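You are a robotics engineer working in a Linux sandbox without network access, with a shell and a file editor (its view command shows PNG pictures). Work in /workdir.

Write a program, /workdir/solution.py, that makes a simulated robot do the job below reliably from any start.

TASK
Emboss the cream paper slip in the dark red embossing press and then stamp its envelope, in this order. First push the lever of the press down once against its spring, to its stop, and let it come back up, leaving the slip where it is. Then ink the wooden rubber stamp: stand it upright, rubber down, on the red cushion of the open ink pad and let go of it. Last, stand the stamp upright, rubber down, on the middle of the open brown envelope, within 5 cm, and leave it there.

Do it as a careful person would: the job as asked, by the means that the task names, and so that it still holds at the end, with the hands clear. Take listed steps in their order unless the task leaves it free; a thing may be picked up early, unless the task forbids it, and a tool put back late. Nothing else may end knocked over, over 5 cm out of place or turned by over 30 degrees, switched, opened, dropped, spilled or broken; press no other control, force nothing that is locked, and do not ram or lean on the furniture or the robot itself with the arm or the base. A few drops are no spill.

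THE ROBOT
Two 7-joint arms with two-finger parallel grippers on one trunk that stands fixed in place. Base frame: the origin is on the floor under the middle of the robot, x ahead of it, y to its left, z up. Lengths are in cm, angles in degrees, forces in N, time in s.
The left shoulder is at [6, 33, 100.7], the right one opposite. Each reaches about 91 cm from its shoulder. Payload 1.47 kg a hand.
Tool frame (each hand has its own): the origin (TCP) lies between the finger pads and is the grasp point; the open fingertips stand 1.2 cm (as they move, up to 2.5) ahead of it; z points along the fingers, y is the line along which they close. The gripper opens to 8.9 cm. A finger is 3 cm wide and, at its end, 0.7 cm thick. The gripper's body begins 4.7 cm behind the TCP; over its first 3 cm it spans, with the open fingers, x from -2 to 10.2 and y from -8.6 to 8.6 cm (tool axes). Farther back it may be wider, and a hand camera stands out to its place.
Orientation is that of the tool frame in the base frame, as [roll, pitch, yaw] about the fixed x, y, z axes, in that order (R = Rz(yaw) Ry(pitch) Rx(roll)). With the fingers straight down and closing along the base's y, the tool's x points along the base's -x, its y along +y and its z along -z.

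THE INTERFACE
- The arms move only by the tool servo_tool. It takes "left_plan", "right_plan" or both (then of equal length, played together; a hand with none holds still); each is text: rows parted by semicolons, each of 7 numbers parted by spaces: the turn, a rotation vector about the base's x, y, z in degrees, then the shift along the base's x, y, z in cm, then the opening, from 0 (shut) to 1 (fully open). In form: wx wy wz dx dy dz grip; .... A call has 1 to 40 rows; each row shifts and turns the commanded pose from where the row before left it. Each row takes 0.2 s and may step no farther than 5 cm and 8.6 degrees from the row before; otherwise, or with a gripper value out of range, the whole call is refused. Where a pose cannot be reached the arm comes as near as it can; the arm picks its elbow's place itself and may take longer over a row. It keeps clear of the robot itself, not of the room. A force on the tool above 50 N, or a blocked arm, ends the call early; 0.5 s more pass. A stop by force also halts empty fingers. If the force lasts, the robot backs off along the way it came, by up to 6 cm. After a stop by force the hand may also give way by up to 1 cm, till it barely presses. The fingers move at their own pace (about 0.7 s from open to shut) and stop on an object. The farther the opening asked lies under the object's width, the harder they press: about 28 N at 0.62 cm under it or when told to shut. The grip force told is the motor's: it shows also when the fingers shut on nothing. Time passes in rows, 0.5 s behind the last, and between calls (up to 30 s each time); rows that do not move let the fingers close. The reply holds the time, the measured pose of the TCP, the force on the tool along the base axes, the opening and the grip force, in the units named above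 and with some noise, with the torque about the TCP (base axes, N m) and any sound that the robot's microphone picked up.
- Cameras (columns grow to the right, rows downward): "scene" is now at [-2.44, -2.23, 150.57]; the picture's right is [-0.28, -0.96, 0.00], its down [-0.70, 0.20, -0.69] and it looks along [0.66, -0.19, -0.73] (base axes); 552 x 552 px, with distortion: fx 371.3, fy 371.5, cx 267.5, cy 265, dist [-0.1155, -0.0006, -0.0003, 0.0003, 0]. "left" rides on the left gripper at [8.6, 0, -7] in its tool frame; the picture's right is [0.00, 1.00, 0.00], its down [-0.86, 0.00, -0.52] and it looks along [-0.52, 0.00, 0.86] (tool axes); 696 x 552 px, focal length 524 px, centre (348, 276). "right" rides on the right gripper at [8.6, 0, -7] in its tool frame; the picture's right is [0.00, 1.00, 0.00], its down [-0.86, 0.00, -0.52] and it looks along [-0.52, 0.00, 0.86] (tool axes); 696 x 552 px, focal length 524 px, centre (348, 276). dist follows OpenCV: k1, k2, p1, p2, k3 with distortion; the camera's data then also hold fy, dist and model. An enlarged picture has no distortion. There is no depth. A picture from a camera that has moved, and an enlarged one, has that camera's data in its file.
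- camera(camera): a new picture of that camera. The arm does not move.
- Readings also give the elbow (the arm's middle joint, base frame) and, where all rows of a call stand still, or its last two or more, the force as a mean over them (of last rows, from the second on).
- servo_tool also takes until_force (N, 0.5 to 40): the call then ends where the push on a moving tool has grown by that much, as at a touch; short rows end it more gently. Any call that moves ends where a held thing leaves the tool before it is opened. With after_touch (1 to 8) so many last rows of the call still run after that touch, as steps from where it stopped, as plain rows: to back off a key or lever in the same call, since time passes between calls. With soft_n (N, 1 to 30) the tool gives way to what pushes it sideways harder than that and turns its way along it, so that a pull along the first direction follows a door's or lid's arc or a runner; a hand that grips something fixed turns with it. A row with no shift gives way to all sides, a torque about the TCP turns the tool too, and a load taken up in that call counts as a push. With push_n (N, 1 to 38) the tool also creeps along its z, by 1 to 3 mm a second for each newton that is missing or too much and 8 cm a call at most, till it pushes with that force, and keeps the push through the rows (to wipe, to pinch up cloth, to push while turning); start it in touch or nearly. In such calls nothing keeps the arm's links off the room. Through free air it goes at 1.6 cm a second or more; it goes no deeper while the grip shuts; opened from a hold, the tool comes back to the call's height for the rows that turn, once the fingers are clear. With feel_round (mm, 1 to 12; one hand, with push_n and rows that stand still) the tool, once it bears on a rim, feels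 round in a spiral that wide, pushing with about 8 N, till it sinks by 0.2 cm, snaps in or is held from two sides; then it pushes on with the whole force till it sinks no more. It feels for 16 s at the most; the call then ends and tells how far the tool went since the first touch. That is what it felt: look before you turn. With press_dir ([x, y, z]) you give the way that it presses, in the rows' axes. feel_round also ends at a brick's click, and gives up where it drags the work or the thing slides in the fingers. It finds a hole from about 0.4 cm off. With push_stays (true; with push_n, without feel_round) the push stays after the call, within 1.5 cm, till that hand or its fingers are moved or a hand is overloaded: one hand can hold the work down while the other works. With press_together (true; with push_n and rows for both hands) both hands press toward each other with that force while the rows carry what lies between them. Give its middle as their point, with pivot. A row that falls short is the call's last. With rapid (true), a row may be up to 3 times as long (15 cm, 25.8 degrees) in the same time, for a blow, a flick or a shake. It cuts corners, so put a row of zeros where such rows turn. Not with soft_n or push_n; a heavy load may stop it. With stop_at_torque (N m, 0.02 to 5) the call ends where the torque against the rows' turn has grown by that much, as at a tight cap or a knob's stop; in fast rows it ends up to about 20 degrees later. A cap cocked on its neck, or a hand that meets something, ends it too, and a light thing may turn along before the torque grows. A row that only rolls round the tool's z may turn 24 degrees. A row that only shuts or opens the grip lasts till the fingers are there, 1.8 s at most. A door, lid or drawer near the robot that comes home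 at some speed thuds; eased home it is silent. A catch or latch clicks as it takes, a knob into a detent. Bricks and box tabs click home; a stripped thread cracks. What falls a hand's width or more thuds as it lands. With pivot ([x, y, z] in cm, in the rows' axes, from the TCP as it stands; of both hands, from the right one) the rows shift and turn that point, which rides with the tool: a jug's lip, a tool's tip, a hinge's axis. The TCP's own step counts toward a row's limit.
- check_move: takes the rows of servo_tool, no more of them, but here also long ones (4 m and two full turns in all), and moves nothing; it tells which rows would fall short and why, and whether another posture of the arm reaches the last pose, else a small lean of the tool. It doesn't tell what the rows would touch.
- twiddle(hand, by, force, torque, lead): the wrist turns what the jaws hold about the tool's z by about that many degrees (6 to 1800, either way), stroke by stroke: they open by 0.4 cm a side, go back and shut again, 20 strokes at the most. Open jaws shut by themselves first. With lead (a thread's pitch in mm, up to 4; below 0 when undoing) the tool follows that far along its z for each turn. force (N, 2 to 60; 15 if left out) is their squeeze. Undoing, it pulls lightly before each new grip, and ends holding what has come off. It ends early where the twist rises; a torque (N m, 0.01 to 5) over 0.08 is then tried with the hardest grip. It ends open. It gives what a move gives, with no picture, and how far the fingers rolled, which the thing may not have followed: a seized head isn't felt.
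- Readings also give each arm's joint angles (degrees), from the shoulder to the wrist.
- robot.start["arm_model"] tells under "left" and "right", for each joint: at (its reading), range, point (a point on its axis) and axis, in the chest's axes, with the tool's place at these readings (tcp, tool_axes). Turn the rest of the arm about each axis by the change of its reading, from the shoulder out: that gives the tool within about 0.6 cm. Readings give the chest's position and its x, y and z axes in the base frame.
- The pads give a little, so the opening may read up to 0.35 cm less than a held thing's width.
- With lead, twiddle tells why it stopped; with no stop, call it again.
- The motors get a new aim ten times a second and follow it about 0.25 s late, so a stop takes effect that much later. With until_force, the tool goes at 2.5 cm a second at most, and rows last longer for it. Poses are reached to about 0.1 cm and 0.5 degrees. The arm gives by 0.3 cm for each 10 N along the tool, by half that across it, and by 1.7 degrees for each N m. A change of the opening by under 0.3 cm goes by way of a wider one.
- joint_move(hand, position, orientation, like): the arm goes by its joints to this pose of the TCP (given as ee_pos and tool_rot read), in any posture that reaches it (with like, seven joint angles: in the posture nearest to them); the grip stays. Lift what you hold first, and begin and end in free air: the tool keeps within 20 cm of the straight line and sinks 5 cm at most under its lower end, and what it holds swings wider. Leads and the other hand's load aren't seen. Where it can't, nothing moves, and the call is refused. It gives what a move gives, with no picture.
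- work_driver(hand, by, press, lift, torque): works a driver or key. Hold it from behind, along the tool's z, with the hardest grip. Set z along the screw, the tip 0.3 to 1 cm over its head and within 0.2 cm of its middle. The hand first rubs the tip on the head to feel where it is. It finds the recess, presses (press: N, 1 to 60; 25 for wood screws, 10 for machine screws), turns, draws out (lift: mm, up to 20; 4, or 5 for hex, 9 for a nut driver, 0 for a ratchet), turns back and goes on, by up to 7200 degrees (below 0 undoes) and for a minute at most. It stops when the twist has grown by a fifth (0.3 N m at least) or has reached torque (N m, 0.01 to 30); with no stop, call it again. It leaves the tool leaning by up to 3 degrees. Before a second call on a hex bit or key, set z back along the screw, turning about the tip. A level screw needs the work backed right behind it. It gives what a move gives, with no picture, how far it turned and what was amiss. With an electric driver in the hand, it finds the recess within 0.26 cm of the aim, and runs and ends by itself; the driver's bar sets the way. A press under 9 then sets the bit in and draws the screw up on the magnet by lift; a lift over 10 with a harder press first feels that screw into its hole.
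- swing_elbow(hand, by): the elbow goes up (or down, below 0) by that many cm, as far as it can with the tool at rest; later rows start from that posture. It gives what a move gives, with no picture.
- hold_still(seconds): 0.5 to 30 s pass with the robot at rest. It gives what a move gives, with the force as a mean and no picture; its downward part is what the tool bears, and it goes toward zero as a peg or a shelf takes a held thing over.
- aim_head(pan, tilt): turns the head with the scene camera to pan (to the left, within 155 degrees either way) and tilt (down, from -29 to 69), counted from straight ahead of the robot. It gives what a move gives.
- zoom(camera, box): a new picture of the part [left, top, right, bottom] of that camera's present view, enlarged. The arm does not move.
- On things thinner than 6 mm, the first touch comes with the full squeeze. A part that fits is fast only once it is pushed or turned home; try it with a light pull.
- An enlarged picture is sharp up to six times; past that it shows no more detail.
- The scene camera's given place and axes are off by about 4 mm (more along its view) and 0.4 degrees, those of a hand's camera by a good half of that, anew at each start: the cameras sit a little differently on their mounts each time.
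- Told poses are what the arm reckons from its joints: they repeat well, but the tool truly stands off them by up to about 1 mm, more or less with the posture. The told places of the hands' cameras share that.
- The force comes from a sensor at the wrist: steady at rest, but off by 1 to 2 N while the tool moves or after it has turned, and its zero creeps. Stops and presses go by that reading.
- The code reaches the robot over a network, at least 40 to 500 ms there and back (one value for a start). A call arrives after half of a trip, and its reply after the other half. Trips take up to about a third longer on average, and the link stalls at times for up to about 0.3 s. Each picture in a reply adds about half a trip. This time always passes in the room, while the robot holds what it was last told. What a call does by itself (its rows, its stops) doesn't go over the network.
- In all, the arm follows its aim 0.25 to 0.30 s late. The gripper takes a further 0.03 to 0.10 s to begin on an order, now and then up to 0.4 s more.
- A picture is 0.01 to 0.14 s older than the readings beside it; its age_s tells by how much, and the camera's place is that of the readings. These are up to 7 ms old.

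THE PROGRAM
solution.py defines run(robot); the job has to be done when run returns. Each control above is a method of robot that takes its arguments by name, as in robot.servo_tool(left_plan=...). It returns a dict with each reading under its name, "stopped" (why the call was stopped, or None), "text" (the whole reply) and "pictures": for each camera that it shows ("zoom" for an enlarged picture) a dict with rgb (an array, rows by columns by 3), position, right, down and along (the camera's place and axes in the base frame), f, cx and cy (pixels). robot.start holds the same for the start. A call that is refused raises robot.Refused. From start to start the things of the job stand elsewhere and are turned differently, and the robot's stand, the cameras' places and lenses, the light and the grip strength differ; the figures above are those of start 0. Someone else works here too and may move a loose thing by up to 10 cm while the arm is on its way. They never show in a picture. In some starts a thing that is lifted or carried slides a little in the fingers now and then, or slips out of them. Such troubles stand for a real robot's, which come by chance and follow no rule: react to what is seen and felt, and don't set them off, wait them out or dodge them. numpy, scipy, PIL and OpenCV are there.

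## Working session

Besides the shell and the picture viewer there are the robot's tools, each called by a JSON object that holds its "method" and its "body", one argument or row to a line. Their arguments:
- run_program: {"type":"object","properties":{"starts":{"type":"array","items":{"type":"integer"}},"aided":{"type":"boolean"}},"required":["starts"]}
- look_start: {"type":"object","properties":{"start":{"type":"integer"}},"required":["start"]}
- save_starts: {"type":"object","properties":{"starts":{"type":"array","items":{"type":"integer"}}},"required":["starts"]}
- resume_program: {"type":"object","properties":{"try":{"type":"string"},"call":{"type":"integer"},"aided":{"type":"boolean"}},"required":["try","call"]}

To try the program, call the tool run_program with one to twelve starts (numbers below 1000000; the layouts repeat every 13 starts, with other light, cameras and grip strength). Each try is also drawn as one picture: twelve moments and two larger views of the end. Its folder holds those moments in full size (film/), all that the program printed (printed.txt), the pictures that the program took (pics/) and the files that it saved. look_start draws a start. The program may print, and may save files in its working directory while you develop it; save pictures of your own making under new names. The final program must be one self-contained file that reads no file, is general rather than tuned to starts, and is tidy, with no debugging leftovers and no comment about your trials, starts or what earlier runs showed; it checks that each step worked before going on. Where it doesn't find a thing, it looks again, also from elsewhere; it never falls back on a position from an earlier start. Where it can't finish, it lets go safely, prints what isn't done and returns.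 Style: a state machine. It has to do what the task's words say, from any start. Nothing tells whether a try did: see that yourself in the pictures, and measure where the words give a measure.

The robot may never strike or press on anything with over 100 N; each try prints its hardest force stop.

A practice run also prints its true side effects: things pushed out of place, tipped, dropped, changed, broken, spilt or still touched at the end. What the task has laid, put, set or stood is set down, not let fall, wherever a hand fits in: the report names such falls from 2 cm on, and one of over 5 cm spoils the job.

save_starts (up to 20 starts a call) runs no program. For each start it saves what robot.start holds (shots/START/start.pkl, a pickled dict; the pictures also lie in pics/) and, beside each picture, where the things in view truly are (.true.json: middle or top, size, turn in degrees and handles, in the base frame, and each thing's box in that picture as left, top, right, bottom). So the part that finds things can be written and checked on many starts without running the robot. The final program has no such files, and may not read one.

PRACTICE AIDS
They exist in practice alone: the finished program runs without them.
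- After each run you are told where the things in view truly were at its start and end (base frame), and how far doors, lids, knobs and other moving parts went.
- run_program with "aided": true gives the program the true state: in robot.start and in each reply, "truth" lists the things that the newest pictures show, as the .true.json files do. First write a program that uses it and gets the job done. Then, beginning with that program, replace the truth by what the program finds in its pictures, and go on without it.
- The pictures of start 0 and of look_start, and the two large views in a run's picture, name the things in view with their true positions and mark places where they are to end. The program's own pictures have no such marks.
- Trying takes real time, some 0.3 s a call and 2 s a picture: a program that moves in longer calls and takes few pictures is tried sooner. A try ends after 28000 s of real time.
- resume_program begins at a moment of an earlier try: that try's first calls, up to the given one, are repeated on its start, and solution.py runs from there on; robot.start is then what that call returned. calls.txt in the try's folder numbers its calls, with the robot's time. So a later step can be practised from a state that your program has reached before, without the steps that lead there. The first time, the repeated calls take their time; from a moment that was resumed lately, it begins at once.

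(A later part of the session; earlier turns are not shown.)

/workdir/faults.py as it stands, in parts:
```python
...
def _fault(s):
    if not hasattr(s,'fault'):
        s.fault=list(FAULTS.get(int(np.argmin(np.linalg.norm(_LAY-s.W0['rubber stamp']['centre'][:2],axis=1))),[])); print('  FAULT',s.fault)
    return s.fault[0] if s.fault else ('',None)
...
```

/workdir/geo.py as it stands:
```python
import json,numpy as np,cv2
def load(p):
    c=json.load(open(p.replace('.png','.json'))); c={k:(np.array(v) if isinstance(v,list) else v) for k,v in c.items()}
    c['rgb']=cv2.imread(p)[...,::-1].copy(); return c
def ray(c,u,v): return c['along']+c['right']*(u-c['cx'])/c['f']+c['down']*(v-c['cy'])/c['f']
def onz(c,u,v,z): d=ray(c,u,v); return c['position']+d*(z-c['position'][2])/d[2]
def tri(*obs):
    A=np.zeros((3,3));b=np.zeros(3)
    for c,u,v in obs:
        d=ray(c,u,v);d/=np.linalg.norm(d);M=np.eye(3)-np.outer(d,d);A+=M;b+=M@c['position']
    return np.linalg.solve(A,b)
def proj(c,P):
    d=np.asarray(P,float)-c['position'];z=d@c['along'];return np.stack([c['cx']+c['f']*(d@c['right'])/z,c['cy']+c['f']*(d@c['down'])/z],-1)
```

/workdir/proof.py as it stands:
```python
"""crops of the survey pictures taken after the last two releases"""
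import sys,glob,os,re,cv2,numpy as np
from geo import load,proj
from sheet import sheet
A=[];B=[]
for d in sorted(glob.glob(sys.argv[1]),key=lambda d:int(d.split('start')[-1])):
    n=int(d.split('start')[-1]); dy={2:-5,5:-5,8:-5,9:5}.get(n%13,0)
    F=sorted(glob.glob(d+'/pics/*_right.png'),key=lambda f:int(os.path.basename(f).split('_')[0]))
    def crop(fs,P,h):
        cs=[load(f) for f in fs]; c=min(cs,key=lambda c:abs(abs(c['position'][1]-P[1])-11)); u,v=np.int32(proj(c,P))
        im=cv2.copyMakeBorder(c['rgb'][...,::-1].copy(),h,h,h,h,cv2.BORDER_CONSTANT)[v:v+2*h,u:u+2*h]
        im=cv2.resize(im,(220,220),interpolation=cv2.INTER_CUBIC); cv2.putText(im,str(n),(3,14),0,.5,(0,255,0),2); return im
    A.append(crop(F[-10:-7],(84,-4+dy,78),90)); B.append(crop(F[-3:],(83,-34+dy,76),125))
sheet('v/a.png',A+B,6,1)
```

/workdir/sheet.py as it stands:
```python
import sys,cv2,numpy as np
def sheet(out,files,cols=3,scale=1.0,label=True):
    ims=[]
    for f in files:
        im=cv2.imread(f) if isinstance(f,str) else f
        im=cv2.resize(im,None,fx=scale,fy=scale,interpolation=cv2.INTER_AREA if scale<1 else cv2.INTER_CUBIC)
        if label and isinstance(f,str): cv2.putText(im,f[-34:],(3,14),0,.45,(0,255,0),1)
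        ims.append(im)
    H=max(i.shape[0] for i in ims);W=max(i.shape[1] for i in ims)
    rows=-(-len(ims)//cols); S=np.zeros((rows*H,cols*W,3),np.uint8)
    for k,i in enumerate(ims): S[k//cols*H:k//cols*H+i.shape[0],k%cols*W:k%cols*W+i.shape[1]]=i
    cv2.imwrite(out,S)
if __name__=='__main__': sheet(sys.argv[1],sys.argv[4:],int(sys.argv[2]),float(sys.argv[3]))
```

View /workdir/v/a.png

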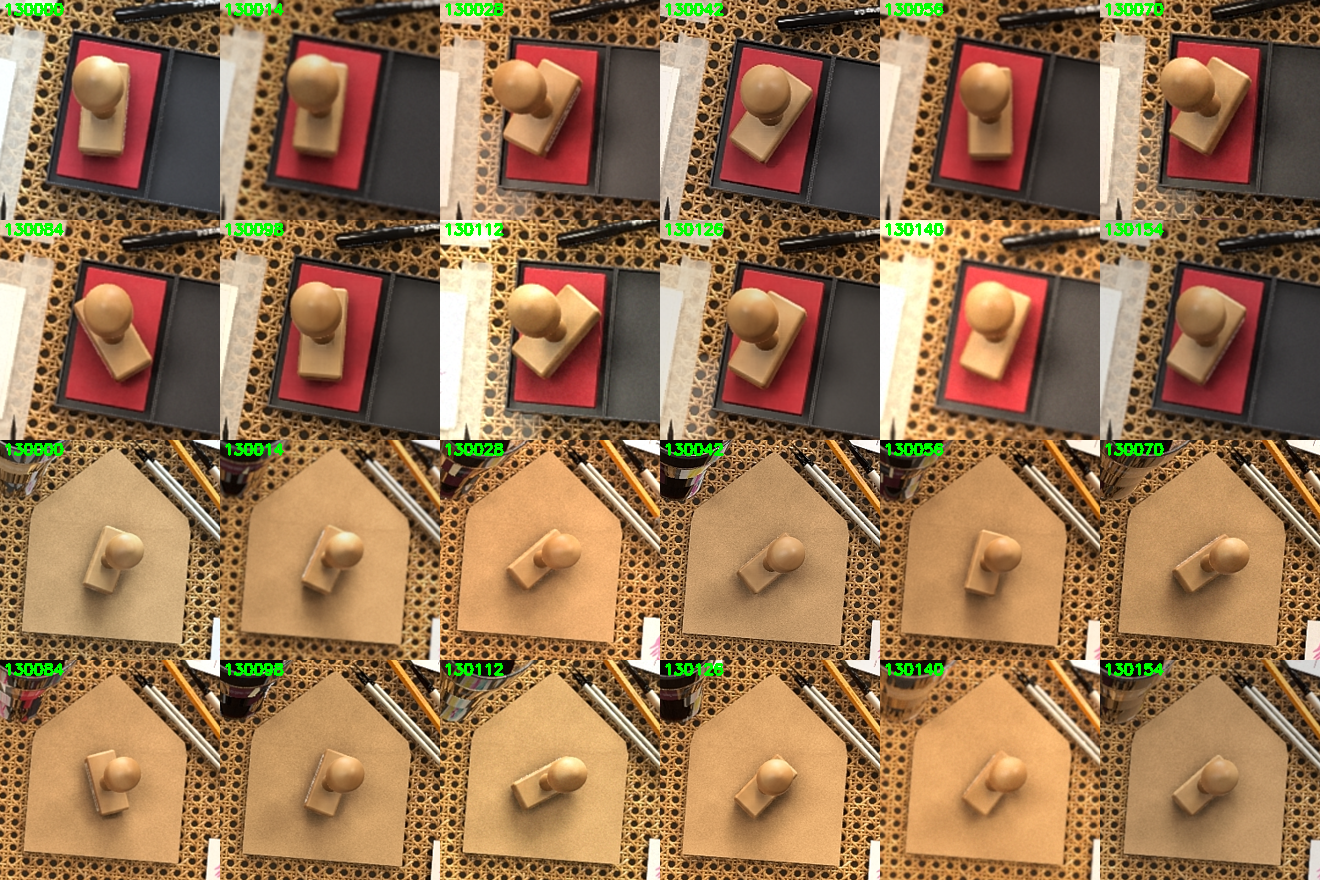

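{"method": "run_program", "body": {
  "starts": [130168,271828,314159,577215,161803,141421,693147,866025,434294,999983,50505,782013]
}}

```text
start 130168: the program ran to its end; ended at 125 s after 93 calls; force stops 0; side effects: none; picture: runs/013_start130168/film.png
truly, at the start (base frame, cm): embosser lever middle [64.9, -10.0, 84.6], turned to -24.0 degrees (shut -24.0, open 1.0); rubber stamp middle [81.4, -20.6, 78.9], turned 67.0 degrees; ink pad middle [84.0, -4.0, 75.6], turned -180.0 degrees; open kraft envelope middle [83.9, -34.0, 75.0], turned 180.0 degrees
truly, at the end (base frame, cm): embosser lever middle [64.9, -10.0, 84.6], turned to -24.0 degrees (shut -24.0, open 1.0); rubber stamp middle [81.7, -33.8, 79.0], turned 8.0 degrees; ink pad middle [84.0, -4.0, 75.6], turned -180.0 degrees; open kraft envelope middle [83.8, -34.0, 75.0], turned -180.0 degrees; cream paper scrap middle [64.2, -10.0, 76.2], turned -180.0 degrees; card embosser middle [65.0, -10.0, 77.5], turned -90.0 degrees; magenta pencil middle [74.0, 6.7, 78.0], turned 7.0 degrees; size seven round brush middle [68.3, 1.3, 75.3], turned 8.0 degrees; striped paper straw middle [90.5, -25.5, 85.2], turned -180.0 degrees; size double zero fine brush middle [66.8, 2.0, 75.2], turned -173.0 degrees; lentil doughnut middle [69.1, 6.6, 76.6]; lentil doughnut middle [64.0, 6.4, 76.7]; bottom tape on the garden painting middle [61.7, -21.5, 75.1], turned 178.0 degrees; ink pad lid middle [84.0, -11.3, 75.3], turned to 180.0 degrees (shut 0.0, open 180.0); flared glass middle [90.3, -24.0, 82.4], turned 180.0 degrees; steel bowl middle [66.5, 8.3, 76.6], turned 180.0 degrees
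truly, parts that move: embosser lever turns from -24 (shut) to 1 (open) degrees: -24 at the start, -24 to -0.2 on the way, -24 at the end; ink pad lid turns from 0 (shut) to 180 (open) degrees: 180 at the start, 180 to 180 on the way, 180 at the end
The slip is embossed and the lever is back up.
The stamp stands on the ink cushion.
The stamp stands on the envelope.

start 271828: the program ran to its end; ended at 129 s after 92 calls; force stops 0; side effects: none; picture: runs/013_start271828/film.png
truly, at the start (base frame, cm): embosser lever middle [64.9, -10.0, 84.6], turned to -24.0 degrees (shut -24.0, open 1.0); rubber stamp middle [78.8, -21.7, 78.9], turned -88.0 degrees; ink pad middle [84.0, -4.0, 75.6], turned 180.0 degrees; open kraft envelope middle [83.8, -34.0, 75.0], turned 180.0 degrees
truly, at the end (base frame, cm): embosser lever middle [64.9, -10.0, 84.6], turned to -24.0 degrees (shut -24.0, open 1.0); rubber stamp middle [81.7, -33.9, 79.0], turned -59.0 degrees; ink pad middle [84.1, -4.1, 75.6], turned 180.0 degrees; open kraft envelope middle [83.9, -34.0, 75.0], turned 180.0 degrees; cream paper scrap middle [64.2, -10.0, 76.2], turned 180.0 degrees; card embosser middle [65.0, -10.0, 77.5], turned -90.0 degrees; magenta pencil middle [74.0, 6.7, 78.0], turned 7.0 degrees; size seven round brush middle [68.3, 1.3, 75.3], turned 8.0 degrees; striped paper straw middle [90.5, -25.5, 85.2], turned -180.0 degrees; size double zero fine brush middle [66.8, 2.0, 75.2], turned -173.0 degrees; lentil doughnut middle [69.1, 6.6, 76.6]; lentil doughnut middle [64.0, 6.4, 76.7]; bottom tape on the garden painting middle [61.7, -21.5, 75.1], turned 178.0 degrees; ink pad lid middle [84.0, -11.4, 75.3], turned to 180.0 degrees (shut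 0.0, open 180.0); steel bowl middle [66.5, 8.3, 76.6], turned 180.0 degrees; flared glass middle [90.3, -24.1, 82.4], turned 180.0 degrees
truly, parts that move: embosser lever turns from -24 (shut) to 1 (open) degrees: -24 at the start, -24 to -0.2 on the way, -24 at the end; ink pad lid turns from 0 (shut) to 180 (open) degrees: 180 at the start, 180 to 180 on the way, 180 at the end
The slip is embossed and the lever is back up.
The stamp stands on the ink cushion.
The stamp stands on the envelope.

start 314159: the program ran to its end; ended at 122 s after 92 calls; force stops 0; side effects: none; picture: runs/013_start314159/film.png
truly, at the start (base frame, cm): embosser lever middle [64.9, -10.0, 84.6], turned to -24.0 degrees (shut -24.0, open 1.0); rubber stamp middle [77.0, -21.1, 78.9], turned -157.0 degrees; ink pad middle [84.0, -4.0, 75.6], turned 180.0 degrees; open kraft envelope middle [83.8, -34.0, 75.0], turned 180.0 degrees; lentil doughnut middle [64.0, 6.4, 76.7]; chutney cup middle [66.9, 11.3, 77.1], turned 180.0 degrees; steel bowl middle [66.5, 8.3, 76.6], turned 180.0 degrees; lentil doughnut middle [69.1, 6.6, 76.6]; size double zero fine brush middle [66.8, 2.0, 75.2], turned -173.0 degrees; magenta pencil middle [74.0, 6.7, 78.0], turned 7.0 degrees; size seven round brush middle [68.3, 1.3, 75.3], turned 8.0 degrees; right tape on the garden painting middle [55.2, -29.6, 75.0], turned -91.0 degrees; cream paper scrap middle [64.2, -10.0, 76.2], turned 180.0 degrees; card embosser middle [65.0, -10.0, 77.5], turned -90.0 degrees; garden painting middle [60.7, -29.7, 75.0], turned 180.0 degrees; bottom tape on the garden painting middle [61.7, -21.5, 75.1], turned 178.0 degrees
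truly, at the end (base frame, cm): embosser lever middle [64.9, -10.0, 84.6], turned to -24.0 degrees (shut -24.0, open 1.0); rubber stamp middle [81.7, -33.8, 79.0], turned 163.0 degrees; ink pad middle [84.1, -4.0, 75.6], turned 180.0 degrees; open kraft envelope middle [83.8, -34.0, 75.0], turned 180.0 degrees; cream paper scrap middle [64.2, -10.0, 76.2], turned 180.0 degrees; card embosser middle [65.0, -10.0, 77.5], turned -90.0 degrees; magenta pencil middle [74.0, 6.7, 78.0], turned 7.0 degrees; size seven round brush middle [68.3, 1.3, 75.3], turned 8.0 degrees; striped paper straw middle [90.5, -25.5, 85.2], turned -180.0 degrees; size double zero fine brush middle [66.8, 2.0, 75.2], turned -173.0 degrees; lentil doughnut middle [69.1, 6.6, 76.6]; lentil doughnut middle [64.0, 6.4, 76.7]; bottom tape on the garden painting middle [61.7, -21.5, 75.1], turned 178.0 degrees; ink pad lid middle [84.0, -11.3, 75.3], turned to 180.0 degrees (shut 0.0, open 180.0); steel bowl middle [66.5, 8.3, 76.6], turned 180.0 degrees; flared glass middle [90.3, -24.1, 82.4], turned 180.0 degrees
truly, parts that move: embosser lever turns from -24 (shut) to 1 (open) degrees: -24 at the start, -24 to -0.2 on the way, -24 at the end; ink pad lid turns from 0 (shut) to 180 (open) degrees: 180 at the start, 180 to 180 on the way, 180 at the end
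The slip is embossed and the lever is back up.
The stamp stands on the ink cushion.
The stamp stands on the envelope.

start 577215: the program ran to its end; ended at 131 s after 92 calls; force stops 0; side effects: none; picture: runs/013_start577215/film.png
truly, at the start (base frame, cm): embosser lever middle [64.9, -15.0, 84.6], turned to -24.0 degrees (shut -24.0, open 1.0); rubber stamp middle [70.3, -40.2, 78.9], turned -101.0 degrees; ink pad middle [84.0, -9.0, 75.6], turned 180.0 degrees; open kraft envelope middle [83.8, -39.0, 75.0], turned 180.0 degrees; right tape on the garden painting middle [55.2, -34.6, 75.0], turned -91.0 degrees; garden painting middle [60.7, -34.7, 75.0], turned 180.0 degrees; top tape on the garden painting middle [59.0, -42.8, 75.1], turned 179.0 degrees; bottom tape on the garden painting middle [61.7, -26.5, 75.1], turned 178.0 degrees; right tape on the yellow painting middle [55.4, -49.6, 75.0], turned -90.0 degrees; left tape on the garden painting middle [66.2, -35.3, 75.0], turned -90.0 degrees; yellow painting middle [60.8, -49.2, 75.0], turned 180.0 degrees; cream paper scrap middle [64.2, -15.0, 76.2], turned 180.0 degrees; top tape on the yellow painting middle [60.6, -53.9, 75.1], turned -179.0 degrees; card embosser middle [65.0, -15.0, 77.5], turned -90.0 degrees; size six round brush middle [62.3, -54.5, 75.4], turned -177.0 degrees; left tape on the yellow painting middle [66.2, -49.5, 75.0], turned -90.0 degrees
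truly, at the end (base frame, cm): embosser lever middle [64.9, -15.0, 84.6], turned to -24.0 degrees (shut -24.0, open 1.0); rubber stamp middle [81.4, -39.1, 79.0], turned -46.0 degrees; ink pad middle [84.0, -9.0, 75.6], turned 180.0 degrees; open kraft envelope middle [83.8, -38.9, 75.0], turned 180.0 degrees; magenta pencil middle [74.0, 1.7, 78.0], turned 7.0 degrees; cream paper scrap middle [64.2, -15.0, 76.2], turned 180.0 degrees; card embosser middle [65.0, -15.0, 77.5], turned -90.0 degrees; size seven round brush middle [68.3, -3.7, 75.3], turned 8.0 degrees; lentil doughnut middle [69.1, 1.6, 76.6]; lentil doughnut middle [64.0, 1.4, 76.7]; size double zero fine brush middle [66.7, -3.0, 75.2], turned -173.0 degrees; steel bowl middle [66.5, 3.3, 76.6], turned 180.0 degrees; chutney cup middle [66.9, 6.3, 77.1], turned 180.0 degrees; top tape on the unfinished painting middle [82.1, -2.3, 75.1], turned 180.0 degrees; ink pad lid middle [84.0, -16.3, 75.3], turned to 180.0 degrees (shut 0.0, open 180.0); striped paper straw middle [90.5, -30.5, 85.2], turned -180.0 degrees
truly, parts that move: embosser lever turns from -24 (shut) to 1 (open) degrees: -24 at the start, -24 to -0.2 on the way, -24 at the end; ink pad lid turns from 0 (shut) to 180 (open) degrees: 180 at the start, 180 to 180 on the way, 180 at the end
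The slip is embossed and the lever is back up.
The stamp stands on the ink cushion.
The stamp stands on the envelope.

start 161803: the program ran to its end; ended at 157 s after 93 calls; force stops 0; side effects: none; picture: runs/013_start161803/film.png
truly, at the start (base frame, cm): embosser lever middle [64.9, -15.0, 84.6], turned to -24.0 degrees (shut -24.0, open 1.0); rubber stamp middle [71.8, -39.1, 78.9], turned 78.0 degrees; ink pad middle [84.0, -9.0, 75.6], turned 180.0 degrees; open kraft envelope middle [83.8, -39.0, 75.0], turned 180.0 degrees; lentil doughnut middle [64.0, 1.4, 76.7]; right tape on the yellow painting middle [55.4, -49.6, 75.0], turned -90.0 degrees; right tape on the garden painting middle [55.2, -34.6, 75.0], turned -91.0 degrees; chutney cup middle [66.9, 6.3, 77.1], turned 180.0 degrees; steel bowl middle [66.5, 3.3, 76.6], turned 180.0 degrees; top tape on the garden painting middle [59.0, -42.8, 75.1], turned 179.0 degrees; lentil doughnut middle [69.1, 1.6, 76.6]; yellow painting middle [60.8, -49.2, 75.0], turned 180.0 degrees; size double zero fine brush middle [66.7, -3.0, 75.2], turned -173.0 degrees; garden painting middle [60.7, -34.7, 75.0], turned 180.0 degrees; size seven round brush middle [68.3, -3.7, 75.3], turned 8.0 degrees; top tape on the yellow painting middle [60.6, -53.9, 75.1], turned -179.0 degrees
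truly, at the end (base frame, cm): embosser lever middle [64.9, -15.0, 84.6], turned to -24.0 degrees (shut -24.0, open 1.0); rubber stamp middle [81.4, -39.3, 79.0], turned 129.0 degrees; ink pad middle [84.1, -9.2, 75.6], turned 179.0 degrees; open kraft envelope middle [83.8, -38.9, 75.0], turned 180.0 degrees; magenta pencil middle [74.0, 1.7, 78.0], turned 7.0 degrees; cream paper scrap middle [64.2, -15.0, 76.2], turned 180.0 degrees; card embosser middle [65.0, -15.0, 77.5], turned -90.0 degrees; size seven round brush middle [68.3, -3.7, 75.3], turned 8.0 degrees; lentil doughnut middle [69.1, 1.6, 76.6]; lentil doughnut middle [64.0, 1.4, 76.7]; size double zero fine brush middle [66.7, -3.0, 75.2], turned -173.0 degrees; steel bowl middle [66.5, 3.3, 76.6], turned 180.0 degrees; chutney cup middle [66.9, 6.3, 77.1], turned 180.0 degrees; top tape on the unfinished painting middle [82.1, -2.3, 75.1], turned 180.0 degrees; ink pad lid middle [84.0, -16.5, 75.3], turned to 180.0 degrees (shut 0.0, open 180.0); striped paper straw middle [90.5, -30.5, 85.2], turned -180.0 degrees
truly, parts that move: embosser lever turns from -24 (shut) to 1 (open) degrees: -24 at the start, -24 to -0.2 on the way, -24 at the end; ink pad lid turns from 0 (shut) to 180 (open) degrees: 180 at the start, 180 to 180 on the way, 180 at the end
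The slip is embossed and the lever is back up.
The stamp stands on the ink cushion.
The stamp stands on the envelope.

start 141421: the program ran to its end; ended at 128 s after 92 calls; force stops 0; side effects: none; picture: runs/013_start141421/film.png
truly, at the start (base frame, cm): embosser lever middle [64.9, -10.0, 84.6], turned to -24.0 degrees (shut -24.0, open 1.0); rubber stamp middle [75.9, -23.4, 78.9], turned -178.0 degrees; ink pad middle [84.0, -4.0, 75.6], turned -180.0 degrees; open kraft envelope middle [83.9, -34.0, 75.0], turned 180.0 degrees
truly, at the end (base frame, cm): embosser lever middle [64.9, -10.0, 84.6], turned to -24.0 degrees (shut -24.0, open 1.0); rubber stamp middle [81.6, -33.8, 79.0], turned 164.0 degrees; ink pad middle [84.1, -4.0, 75.6], turned 180.0 degrees; open kraft envelope middle [83.9, -34.0, 75.0], turned -180.0 degrees; cream paper scrap middle [64.2, -10.0, 76.2], turned 180.0 degrees; card embosser middle [65.0, -10.0, 77.5], turned -90.0 degrees; magenta pencil middle [74.0, 6.7, 78.0], turned 7.0 degrees; size seven round brush middle [68.3, 1.3, 75.3], turned 8.0 degrees; striped paper straw middle [90.5, -25.5, 85.2], turned -180.0 degrees; size double zero fine brush middle [66.8, 2.0, 75.2], turned -173.0 degrees; lentil doughnut middle [69.1, 6.6, 76.6]; lentil doughnut middle [64.0, 6.4, 76.7]; bottom tape on the garden painting middle [61.7, -21.5, 75.1], turned 178.0 degrees; ink pad lid middle [84.1, -11.3, 75.3], turned to 180.0 degrees (shut 0.0, open 180.0); flared glass middle [90.3, -24.0, 82.4], turned 180.0 degrees; steel bowl middle [66.5, 8.3, 76.6], turned 180.0 degrees
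truly, parts that move: embosser lever turns from -24 (shut) to 1 (open) degrees: -24 at the start, -24 to -0.2 on the way, -24 at the end; ink pad lid turns from 0 (shut) to 180 (open) degrees: 180 at the start, 180 to 180 on the way, 180 at the end
The slip is embossed and the lever is back up.
The stamp stands on the ink cushion.
The stamp stands on the envelope.

start 693147: the program ran to its end; ended at 135 s after 92 calls; force stops 0; side effects: none; picture: runs/013_start693147/film.png
truly, at the start (base frame, cm): embosser lever middle [64.9, -10.0, 84.6], turned to -24.0 degrees (shut -24.0, open 1.0); rubber stamp middle [70.8, -34.0, 78.9], turned 14.0 degrees; ink pad middle [84.0, -4.0, 75.6], turned -180.0 degrees; open kraft envelope middle [83.9, -34.0, 75.0], turned 180.0 degrees; lentil doughnut middle [64.0, 6.4, 76.7]; chutney cup middle [66.9, 11.4, 77.1], turned 180.0 degrees; steel bowl middle [66.5, 8.3, 76.6], turned 180.0 degrees; size double zero fine brush middle [66.8, 2.0, 75.2], turned -173.0 degrees; lentil doughnut middle [69.1, 6.6, 76.6]; size seven round brush middle [68.3, 1.3, 75.3], turned 8.0 degrees; cream paper scrap middle [64.2, -10.0, 76.2], turned -180.0 degrees
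truly, at the end (base frame, cm): embosser lever middle [64.9, -10.0, 84.6], turned to -24.0 degrees (shut -24.0, open 1.0); rubber stamp middle [81.5, -33.9, 79.0], turned -16.0 degrees; ink pad middle [84.0, -4.0, 75.6], turned 180.0 degrees; open kraft envelope middle [83.9, -34.0, 75.0], turned 180.0 degrees; cream paper scrap middle [64.2, -10.0, 76.2], turned -180.0 degrees; card embosser middle [65.0, -10.0, 77.5], turned -90.0 degrees; magenta pencil middle [74.0, 6.7, 78.0], turned 7.0 degrees; size seven round brush middle [68.3, 1.3, 75.3], turned 8.0 degrees; striped paper straw middle [90.5, -25.5, 85.2], turned -180.0 degrees; size double zero fine brush middle [66.8, 2.0, 75.2], turned -173.0 degrees; lentil doughnut middle [69.1, 6.6, 76.6]; lentil doughnut middle [64.0, 6.4, 76.7]; bottom tape on the garden painting middle [61.7, -21.5, 75.1], turned 178.0 degrees; ink pad lid middle [84.0, -11.2, 75.3], turned to 180.0 degrees (shut 0.0, open 180.0); flared glass middle [90.3, -24.0, 82.4], turned 180.0 degrees; steel bowl middle [66.5, 8.3, 76.6], turned 180.0 degrees
truly, parts that move: embosser lever turns from -24 (shut) to 1 (open) degrees: -24 at the start, -24 to -0.2 on the way, -24 at the end; ink pad lid turns from 0 (shut) to 180 (open) degrees: 180 at the start, 180 to 180 on the way, 180 at the end
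The slip is embossed and the lever is back up.
The stamp stands on the ink cushion.
The stamp stands on the envelope.

start 866025: the program ran to its end; ended at 168 s after 92 calls; force stops 0; side effects: none; picture: runs/013_start866025/film.png
truly, at the start (base frame, cm): embosser lever middle [64.9, -10.0, 84.6], turned to -24.0 degrees (shut -24.0, open 1.0); rubber stamp middle [70.6, -30.8, 78.9], turned 52.0 degrees; ink pad middle [84.0, -4.0, 75.6], turned 180.0 degrees; open kraft envelope middle [83.8, -34.0, 75.0], turned 180.0 degrees
truly, at the end (base frame, cm): embosser lever middle [64.9, -10.0, 84.6], turned to -24.0 degrees (shut -24.0, open 1.0); rubber stamp middle [81.9, -33.9, 79.0], turned 0.0 degrees; ink pad middle [84.0, -4.0, 75.6], turned 180.0 degrees; open kraft envelope middle [83.9, -34.0, 75.0], turned 180.0 degrees; cream paper scrap middle [64.2, -10.0, 76.2], turned 180.0 degrees; card embosser middle [65.0, -10.0, 77.5], turned -90.0 degrees; magenta pencil middle [74.0, 6.7, 78.0], turned 7.0 degrees; size seven round brush middle [68.3, 1.3, 75.3], turned 8.0 degrees; striped paper straw middle [90.5, -25.5, 85.2], turned -180.0 degrees; size double zero fine brush middle [66.8, 2.0, 75.2], turned -173.0 degrees; lentil doughnut middle [69.1, 6.6, 76.6]; lentil doughnut middle [64.0, 6.4, 76.7]; bottom tape on the garden painting middle [61.7, -21.5, 75.1], turned 178.0 degrees; ink pad lid middle [84.0, -11.2, 75.3], turned to 180.0 degrees (shut 0.0, open 180.0); flared glass middle [90.3, -24.1, 82.4], turned 180.0 degrees; steel bowl middle [66.5, 8.3, 76.6], turned 180.0 degrees
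truly, parts that move: embosser lever turns from -24 (shut) to 1 (open) degrees: -24 at the start, -24 to -0.3 on the way, -24 at the end; ink pad lid turns from 0 (shut) to 180 (open) degrees: 180 at the start, 180 to 180 on the way, 180 at the end
The slip is embossed and the lever is back up.
The stamp stands on the ink cushion.
The stamp stands on the envelope.

start 434294: the program ran to its end; ended at 144 s after 93 calls; force stops 0; side effects: none; picture: runs/013_start434294/film.png
truly, at the start (base frame, cm): embosser lever middle [64.9, -10.0, 84.6], turned to -24.0 degrees (shut -24.0, open 1.0); rubber stamp middle [72.0, -27.1, 78.9], turned 85.0 degrees; ink pad middle [84.0, -4.0, 75.6], turned -180.0 degrees; open kraft envelope middle [83.9, -34.0, 75.0], turned 180.0 degrees; lentil doughnut middle [64.0, 6.4, 76.7]; steel bowl middle [66.5, 8.3, 76.6], turned 180.0 degrees; cream paper scrap middle [64.2, -10.0, 76.2], turned -180.0 degrees; chutney cup middle [66.9, 11.4, 77.1], turned 180.0 degrees; size double zero fine brush middle [66.8, 2.0, 75.2], turned -173.0 degrees; size seven round brush middle [68.3, 1.3, 75.3], turned 8.0 degrees; lentil doughnut middle [69.1, 6.6, 76.6]; card embosser middle [65.0, -10.0, 77.5], turned -90.0 degrees; magenta pencil middle [74.0, 6.7, 78.0], turned 7.0 degrees
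truly, at the end (base frame, cm): embosser lever middle [64.9, -10.0, 84.6], turned to -24.0 degrees (shut -24.0, open 1.0); rubber stamp middle [81.9, -33.8, 79.0], turned 137.0 degrees; ink pad middle [83.9, -4.1, 75.6], turned 180.0 degrees; open kraft envelope middle [83.9, -33.9, 75.0], turned 180.0 degrees; cream paper scrap middle [64.2, -10.0, 76.2], turned 180.0 degrees; card embosser middle [65.0, -10.0, 77.5], turned -90.0 degrees; magenta pencil middle [74.0, 6.7, 78.0], turned 7.0 degrees; striped paper straw middle [90.5, -25.5, 85.2], turned -180.0 degrees; size seven round brush middle [68.3, 1.3, 75.3], turned 8.0 degrees; size double zero fine brush middle [66.8, 2.0, 75.2], turned -173.0 degrees; lentil doughnut middle [69.1, 6.6, 76.6]; lentil doughnut middle [64.0, 6.4, 76.7]; bottom tape on the garden painting middle [61.7, -21.5, 75.1], turned 178.0 degrees; ink pad lid middle [83.9, -11.3, 75.3], turned to 180.0 degrees (shut 0.0, open 180.0); flared glass middle [90.3, -24.0, 82.4], turned 180.0 degrees; steel bowl middle [66.5, 8.3, 76.6], turned 180.0 degrees
truly, parts that move: embosser lever turns from -24 (shut) to 1 (open) degrees: -24 at the start, -24 to -0.3 on the way, -24 at the end; ink pad lid turns from 0 (shut) to 180 (open) degrees: 180 at the start, 180 to 180 on the way, 180 at the end
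The slip is embossed and the lever is back up.
The stamp stands on the ink cushion.
The stamp stands on the envelope.

start 999983: the program ran to its end; ended at 153 s after 92 calls; force stops 0; side effects: none; picture: runs/013_start999983/film.png
truly, at the start (base frame, cm): embosser lever middle [64.9, -10.0, 84.6], turned to -24.0 degrees (shut -24.0, open 1.0); rubber stamp middle [79.2, -21.5, 78.9], turned 116.0 degrees; ink pad middle [84.0, -4.0, 75.6], turned 180.0 degrees; open kraft envelope middle [83.8, -34.0, 75.0], turned 180.0 degrees; right tape on the garden painting middle [55.2, -29.6, 75.0], turned -91.0 degrees; garden painting middle [60.7, -29.7, 75.0], turned 180.0 degrees; top tape on the garden painting middle [59.0, -37.8, 75.1], turned 179.0 degrees; bottom tape on the garden painting middle [61.7, -21.5, 75.1], turned 178.0 degrees; right tape on the yellow painting middle [55.4, -44.6, 75.0], turned -90.0 degrees
truly, at the end (base frame, cm): embosser lever middle [64.9, -10.0, 84.6], turned to -24.0 degrees (shut -24.0, open 1.0); rubber stamp middle [81.6, -34.0, 79.0], turned 146.0 degrees; ink pad middle [84.0, -4.1, 75.6], turned -180.0 degrees; open kraft envelope middle [83.8, -34.0, 75.0], turned 180.0 degrees; cream paper scrap middle [64.2, -10.0, 76.2], turned 180.0 degrees; card embosser middle [65.0, -10.0, 77.5], turned -90.0 degrees; magenta pencil middle [74.0, 6.7, 78.0], turned 7.0 degrees; size seven round brush middle [68.3, 1.3, 75.3], turned 8.0 degrees; striped paper straw middle [90.5, -25.5, 85.2], turned -180.0 degrees; size double zero fine brush middle [66.8, 2.0, 75.2], turned -173.0 degrees; lentil doughnut middle [69.1, 6.6, 76.6]; lentil doughnut middle [64.0, 6.4, 76.7]; bottom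 tape on the garden painting middle [61.7, -21.5, 75.1], turned 178.0 degrees; ink pad lid middle [84.1, -11.3, 75.3], turned to 180.0 degrees (shut 0.0, open 180.0); flared glass middle [90.3, -24.1, 82.4], turned 180.0 degrees; steel bowl middle [66.5, 8.3, 76.6], turned 180.0 degrees
truly, parts that move: embosser lever turns from -24 (shut) to 1 (open) degrees: -24 at the start, -24 to -0.2 on the way, -24 at the end; ink pad lid turns from 0 (shut) to 180 (open) degrees: 180 at the start, 180 to 180 on the way, 180 at the end
The slip is embossed and the lever is back up.
The stamp stands on the ink cushion.
The stamp stands on the envelope.

start 50505: the program ran to its end; ended at 152 s after 92 calls; force stops 0; side effects: none; picture: runs/013_start50505/film.png
truly, at the start (base frame, cm): embosser lever middle [64.9, -10.0, 84.6], turned to -24.0 degrees (shut -24.0, open 1.0); rubber stamp middle [70.8, -34.0, 78.9], turned 14.0 degrees; ink pad middle [84.0, -4.0, 75.6], turned 180.0 degrees; open kraft envelope middle [83.8, -34.0, 75.0], turned 180.0 degrees; lentil doughnut middle [64.0, 6.4, 76.7]; right tape on the garden painting middle [55.2, -29.6, 75.0], turned -91.0 degrees; chutney cup middle [66.9, 11.3, 77.1], turned 180.0 degrees; steel bowl middle [66.5, 8.3, 76.6], turned 180.0 degrees; garden painting middle [60.7, -29.7, 75.0], turned 180.0 degrees; bottom tape on the garden painting middle [61.7, -21.5, 75.1], turned 178.0 degrees; size double zero fine brush middle [66.8, 2.0, 75.2], turned -173.0 degrees; lentil doughnut middle [69.1, 6.6, 76.6]; top tape on the garden painting middle [59.0, -37.8, 75.1], turned 179.0 degrees; size seven round brush middle [68.3, 1.3, 75.3], turned 8.0 degrees; right tape on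 the yellow painting middle [55.4, -44.6, 75.0], turned -90.0 degrees; cream paper scrap middle [64.2, -10.0, 76.2], turned 180.0 degrees
truly, at the end (base frame, cm): embosser lever middle [64.9, -10.0, 84.6], turned to -24.0 degrees (shut -24.0, open 1.0); rubber stamp middle [81.5, -33.8, 79.0], turned -11.0 degrees; ink pad middle [84.0, -4.0, 75.6], turned 180.0 degrees; open kraft envelope middle [83.9, -34.0, 75.0], turned 180.0 degrees; cream paper scrap middle [64.2, -10.0, 76.2], turned 180.0 degrees; card embosser middle [65.0, -10.0, 77.5], turned -90.0 degrees; magenta pencil middle [74.0, 6.7, 78.0], turned 7.0 degrees; size seven round brush middle [68.3, 1.3, 75.3], turned 8.0 degrees; striped paper straw middle [90.5, -25.5, 85.2], turned -180.0 degrees; size double zero fine brush middle [66.8, 2.0, 75.2], turned -173.0 degrees; lentil doughnut middle [69.1, 6.6, 76.6]; lentil doughnut middle [64.0, 6.4, 76.7]; bottom tape on the garden painting middle [61.7, -21.5, 75.1], turned 178.0 degrees; ink pad lid middle [84.0, -11.2, 75.3], turned to 180.0 degrees (shut 0.0, open 180.0); steel bowl middle [66.5, 8.3, 76.6], turned 180.0 degrees; flared glass middle [90.3, -24.1, 82.4], turned 180.0 degrees
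truly, parts that move: embosser lever turns from -24 (shut) to 1 (open) degrees: -24 at the start, -24 to -0.2 on the way, -24 at the end; ink pad lid turns from 0 (shut) to 180 (open) degrees: 180 at the start, 180 to 180 on the way, 180 at the end
The slip is embossed and the lever is back up.
The stamp stands on the ink cushion.
The stamp stands on the envelope.

start 782013: the program ran to its end; ended at 157 s after 92 calls; force stops 0; side effects: none; picture: runs/013_start782013/film.png
truly, at the start (base frame, cm): embosser lever middle [64.9, -10.0, 84.6], turned to -24.0 degrees (shut -24.0, open 1.0); rubber stamp middle [78.8, -21.7, 78.9], turned -88.0 degrees; ink pad middle [84.0, -4.0, 75.6], turned 180.0 degrees; open kraft envelope middle [83.8, -34.0, 75.0], turned 180.0 degrees; right tape on the garden painting middle [55.2, -29.6, 75.0], turned -91.0 degrees; garden painting middle [60.7, -29.7, 75.0], turned 180.0 degrees; bottom tape on the garden painting middle [61.7, -21.5, 75.1], turned 178.0 degrees; top tape on the garden painting middle [59.0, -37.8, 75.1], turned 179.0 degrees; right tape on the yellow painting middle [55.4, -44.6, 75.0], turned -90.0 degrees; cream paper scrap middle [64.2, -10.0, 76.2], turned 180.0 degrees; left tape on the garden painting middle [66.2, -30.3, 75.0], turned -90.0 degrees; lentil doughnut middle [64.0, 6.4, 76.7]; yellow painting middle [60.8, -44.2, 75.0], turned 180.0 degrees; card embosser middle [65.0, -10.0, 77.5], turned -90.0 degrees
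truly, at the end (base frame, cm): embosser lever middle [64.9, -10.0, 84.6], turned to -24.0 degrees (shut -24.0, open 1.0); rubber stamp middle [81.7, -33.9, 79.0], turned -43.0 degrees; ink pad middle [84.1, -4.1, 75.6], turned 180.0 degrees; open kraft envelope middle [83.8, -34.0, 75.0], turned 180.0 degrees; cream paper scrap middle [64.2, -10.0, 76.2], turned 180.0 degrees; card embosser middle [65.0, -10.0, 77.5], turned -90.0 degrees; magenta pencil middle [74.0, 6.7, 78.0], turned 7.0 degrees; size seven round brush middle [68.3, 1.3, 75.3], turned 8.0 degrees; striped paper straw middle [90.5, -25.5, 85.2], turned -180.0 degrees; size double zero fine brush middle [66.8, 2.0, 75.2], turned -173.0 degrees; lentil doughnut middle [69.1, 6.6, 76.6]; lentil doughnut middle [64.0, 6.4, 76.7]; bottom tape on the garden painting middle [61.7, -21.5, 75.1], turned 178.0 degrees; ink pad lid middle [84.0, -11.3, 75.3], turned to 180.0 degrees (shut 0.0, open 180.0); flared glass middle [90.3, -24.1, 82.4], turned 180.0 degrees; steel bowl middle [66.5, 8.3, 76.6], turned 180.0 degrees
truly, parts that move: embosser lever turns from -24 (shut) to 1 (open) degrees: -24 at the start, -24 to -0.2 on the way, -24 at the end; ink pad lid turns from 0 (shut) to 180 (open) degrees: 180 at the start, 180 to 180 on the way, 180 at the end
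The slip is embossed and the lever is back up.
The stamp stands on the ink cushion.
The stamp stands on the envelope.
```

```bash
cd /workdir && python3 proof.py 'runs/013_*' && cmp main.py solution.py && echo same; grep -n -i "hardest\|force" runs/013_start161803/printed.txt
```

```text
same
```

View /workdir/v/a.png

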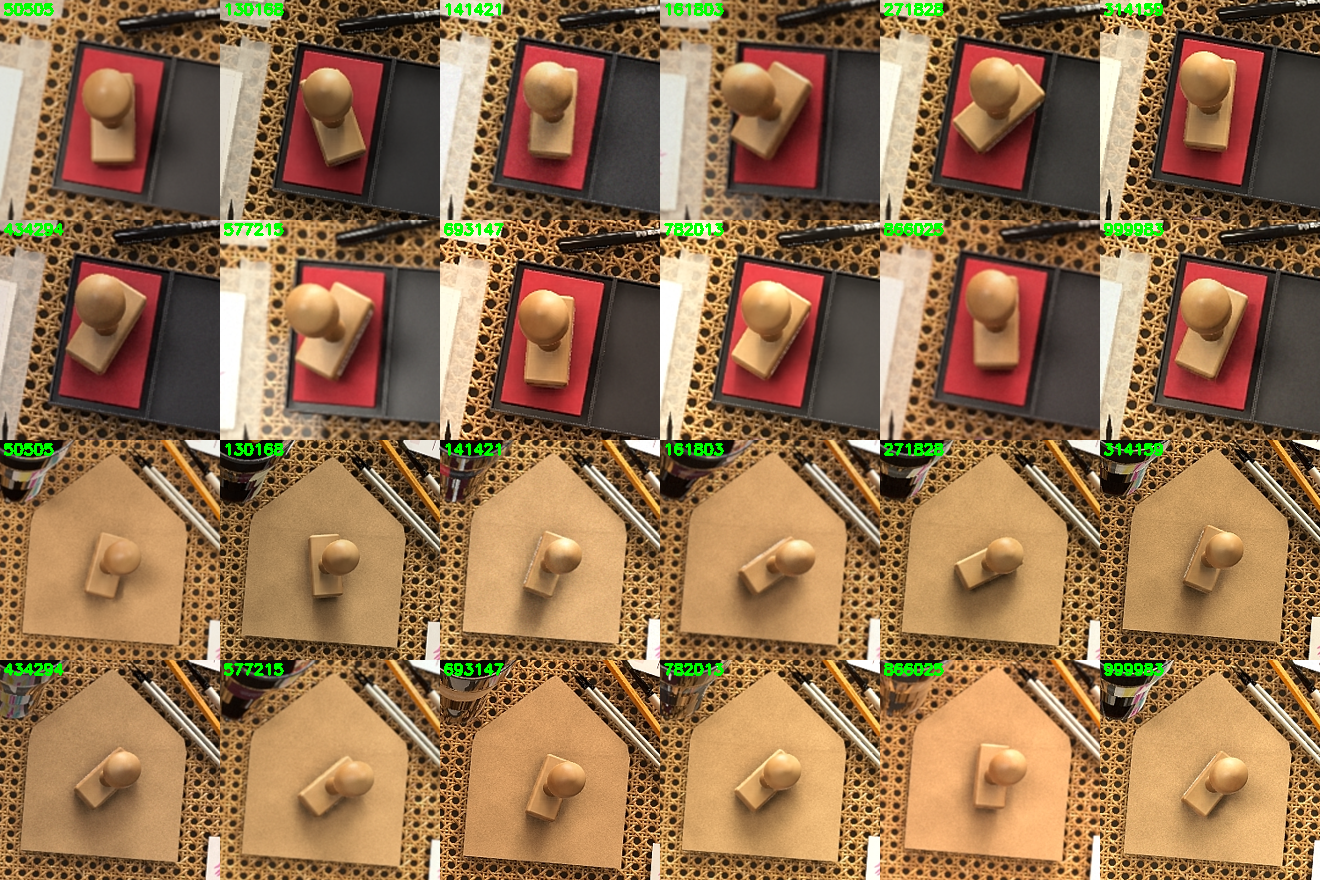

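View /workdir/runs/013_start161803/film.png

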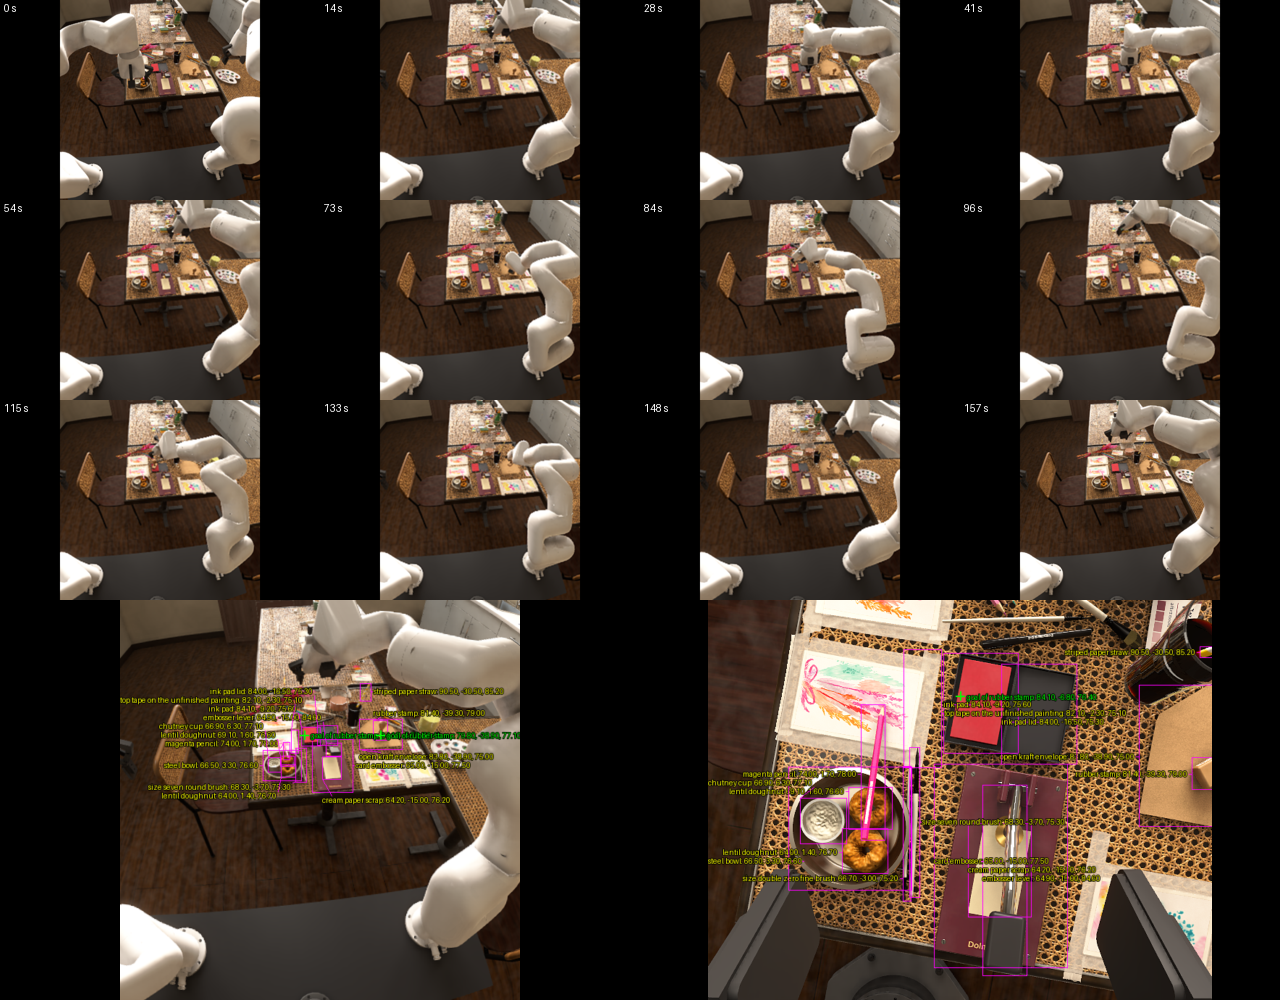

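```bash
cd /workdir && cat > slid.py <<'E'
import glob,os,cv2,numpy as np,sys
from sheet import sheet
ims=[]
for d in sorted(sum((glob.glob(a) for a in sys.argv[1:]),[])):
    C=[l.split()[-1] for l in open(d+'/calls.txt')]
    cams=[i for i,c in enumerate(C) if c=='camera']
    gaps=np.diff([-1]+cams)-1
    F=sorted(glob.glob(d+'/pics/*_right.png'),key=lambda f:int(os.path.basename(f).split('_')[0]))
    if len(C)!=92 or not ims:
        print(d,len(C),gaps)
        for k in (-11,-4):
            im=cv2.imread(F[k])[240:552,192:504]; im=cv2.resize(im,(190,190)); cv2.putText(im,d.split('start')[1]+(' pad' if k==-11 else ' env'),(3,14),0,.5,(0,255,0),2); ims.append(im)
sheet('v/a.png',ims[0::2]+ims[1::2],len(ims)//2,1)
E
python3 slid.py 'runs/012_*' 'runs/013_*'
cat > faults2.py <<'E'

_H=HOOK
def HOOK(s,n,k):
    f=_fault(s)
    if f[0]=='early' and s.state==f[1] and 'until_force' in k:
        s.fault.pop(0)
        if f[1]=='push_lever': return dict(k,until_force=1.5)
        s.force_stop='false touch'; s.fault.insert(0,('x',))
        return dict(k,right_plan='; '.join(k['right_plan'].split('; ')[:2]))
    return _H(s,n,k)
FAULTS={4:[('early','push_lever'),('dest','i',(-6,-5)),('early','set_down'),('dest','e',(-5,-4))],
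        6:[('early','push_lever'),('stamp','i',(-3,2)),('dest','i',(-4,3)),('early','set_down'),('dest','e',(-4,-6))]}
E
cat main.py harness.py faults.py faults2.py > solution.py
```

```text
runs/012_start130000 92 [5 2 2 2 7 4 2 2 2 2 2 4 8 2 2 2 2 2 4 8 2 2]
runs/012_start130070 93 [5 2 2 2 7 4 2 2 2 2 2 4 8 2 2 2 2 2 4 9 2 2]
runs/012_start130112 93 [5 2 2 2 7 4 2 2 2 2 2 4 8 2 2 2 2 2 4 9 2 2]
runs/012_start130140 93 [5 2 2 2 7 4 2 2 2 2 2 5 8 2 2 2 2 2 4 8 2 2]
runs/013_start130168 93 [5 2 2 2 7 4 2 2 2 2 2 4 8 2 2 2 2 2 4 9 2 2]
runs/013_start161803 93 [5 2 2 2 7 4 2 2 2 2 2 4 9 2 2 2 2 2 4 8 2 2]
runs/013_start434294 93 [5 2 2 2 7 4 2 2 2 2 2 4 9 2 2 2 2 2 4 8 2 2]
```

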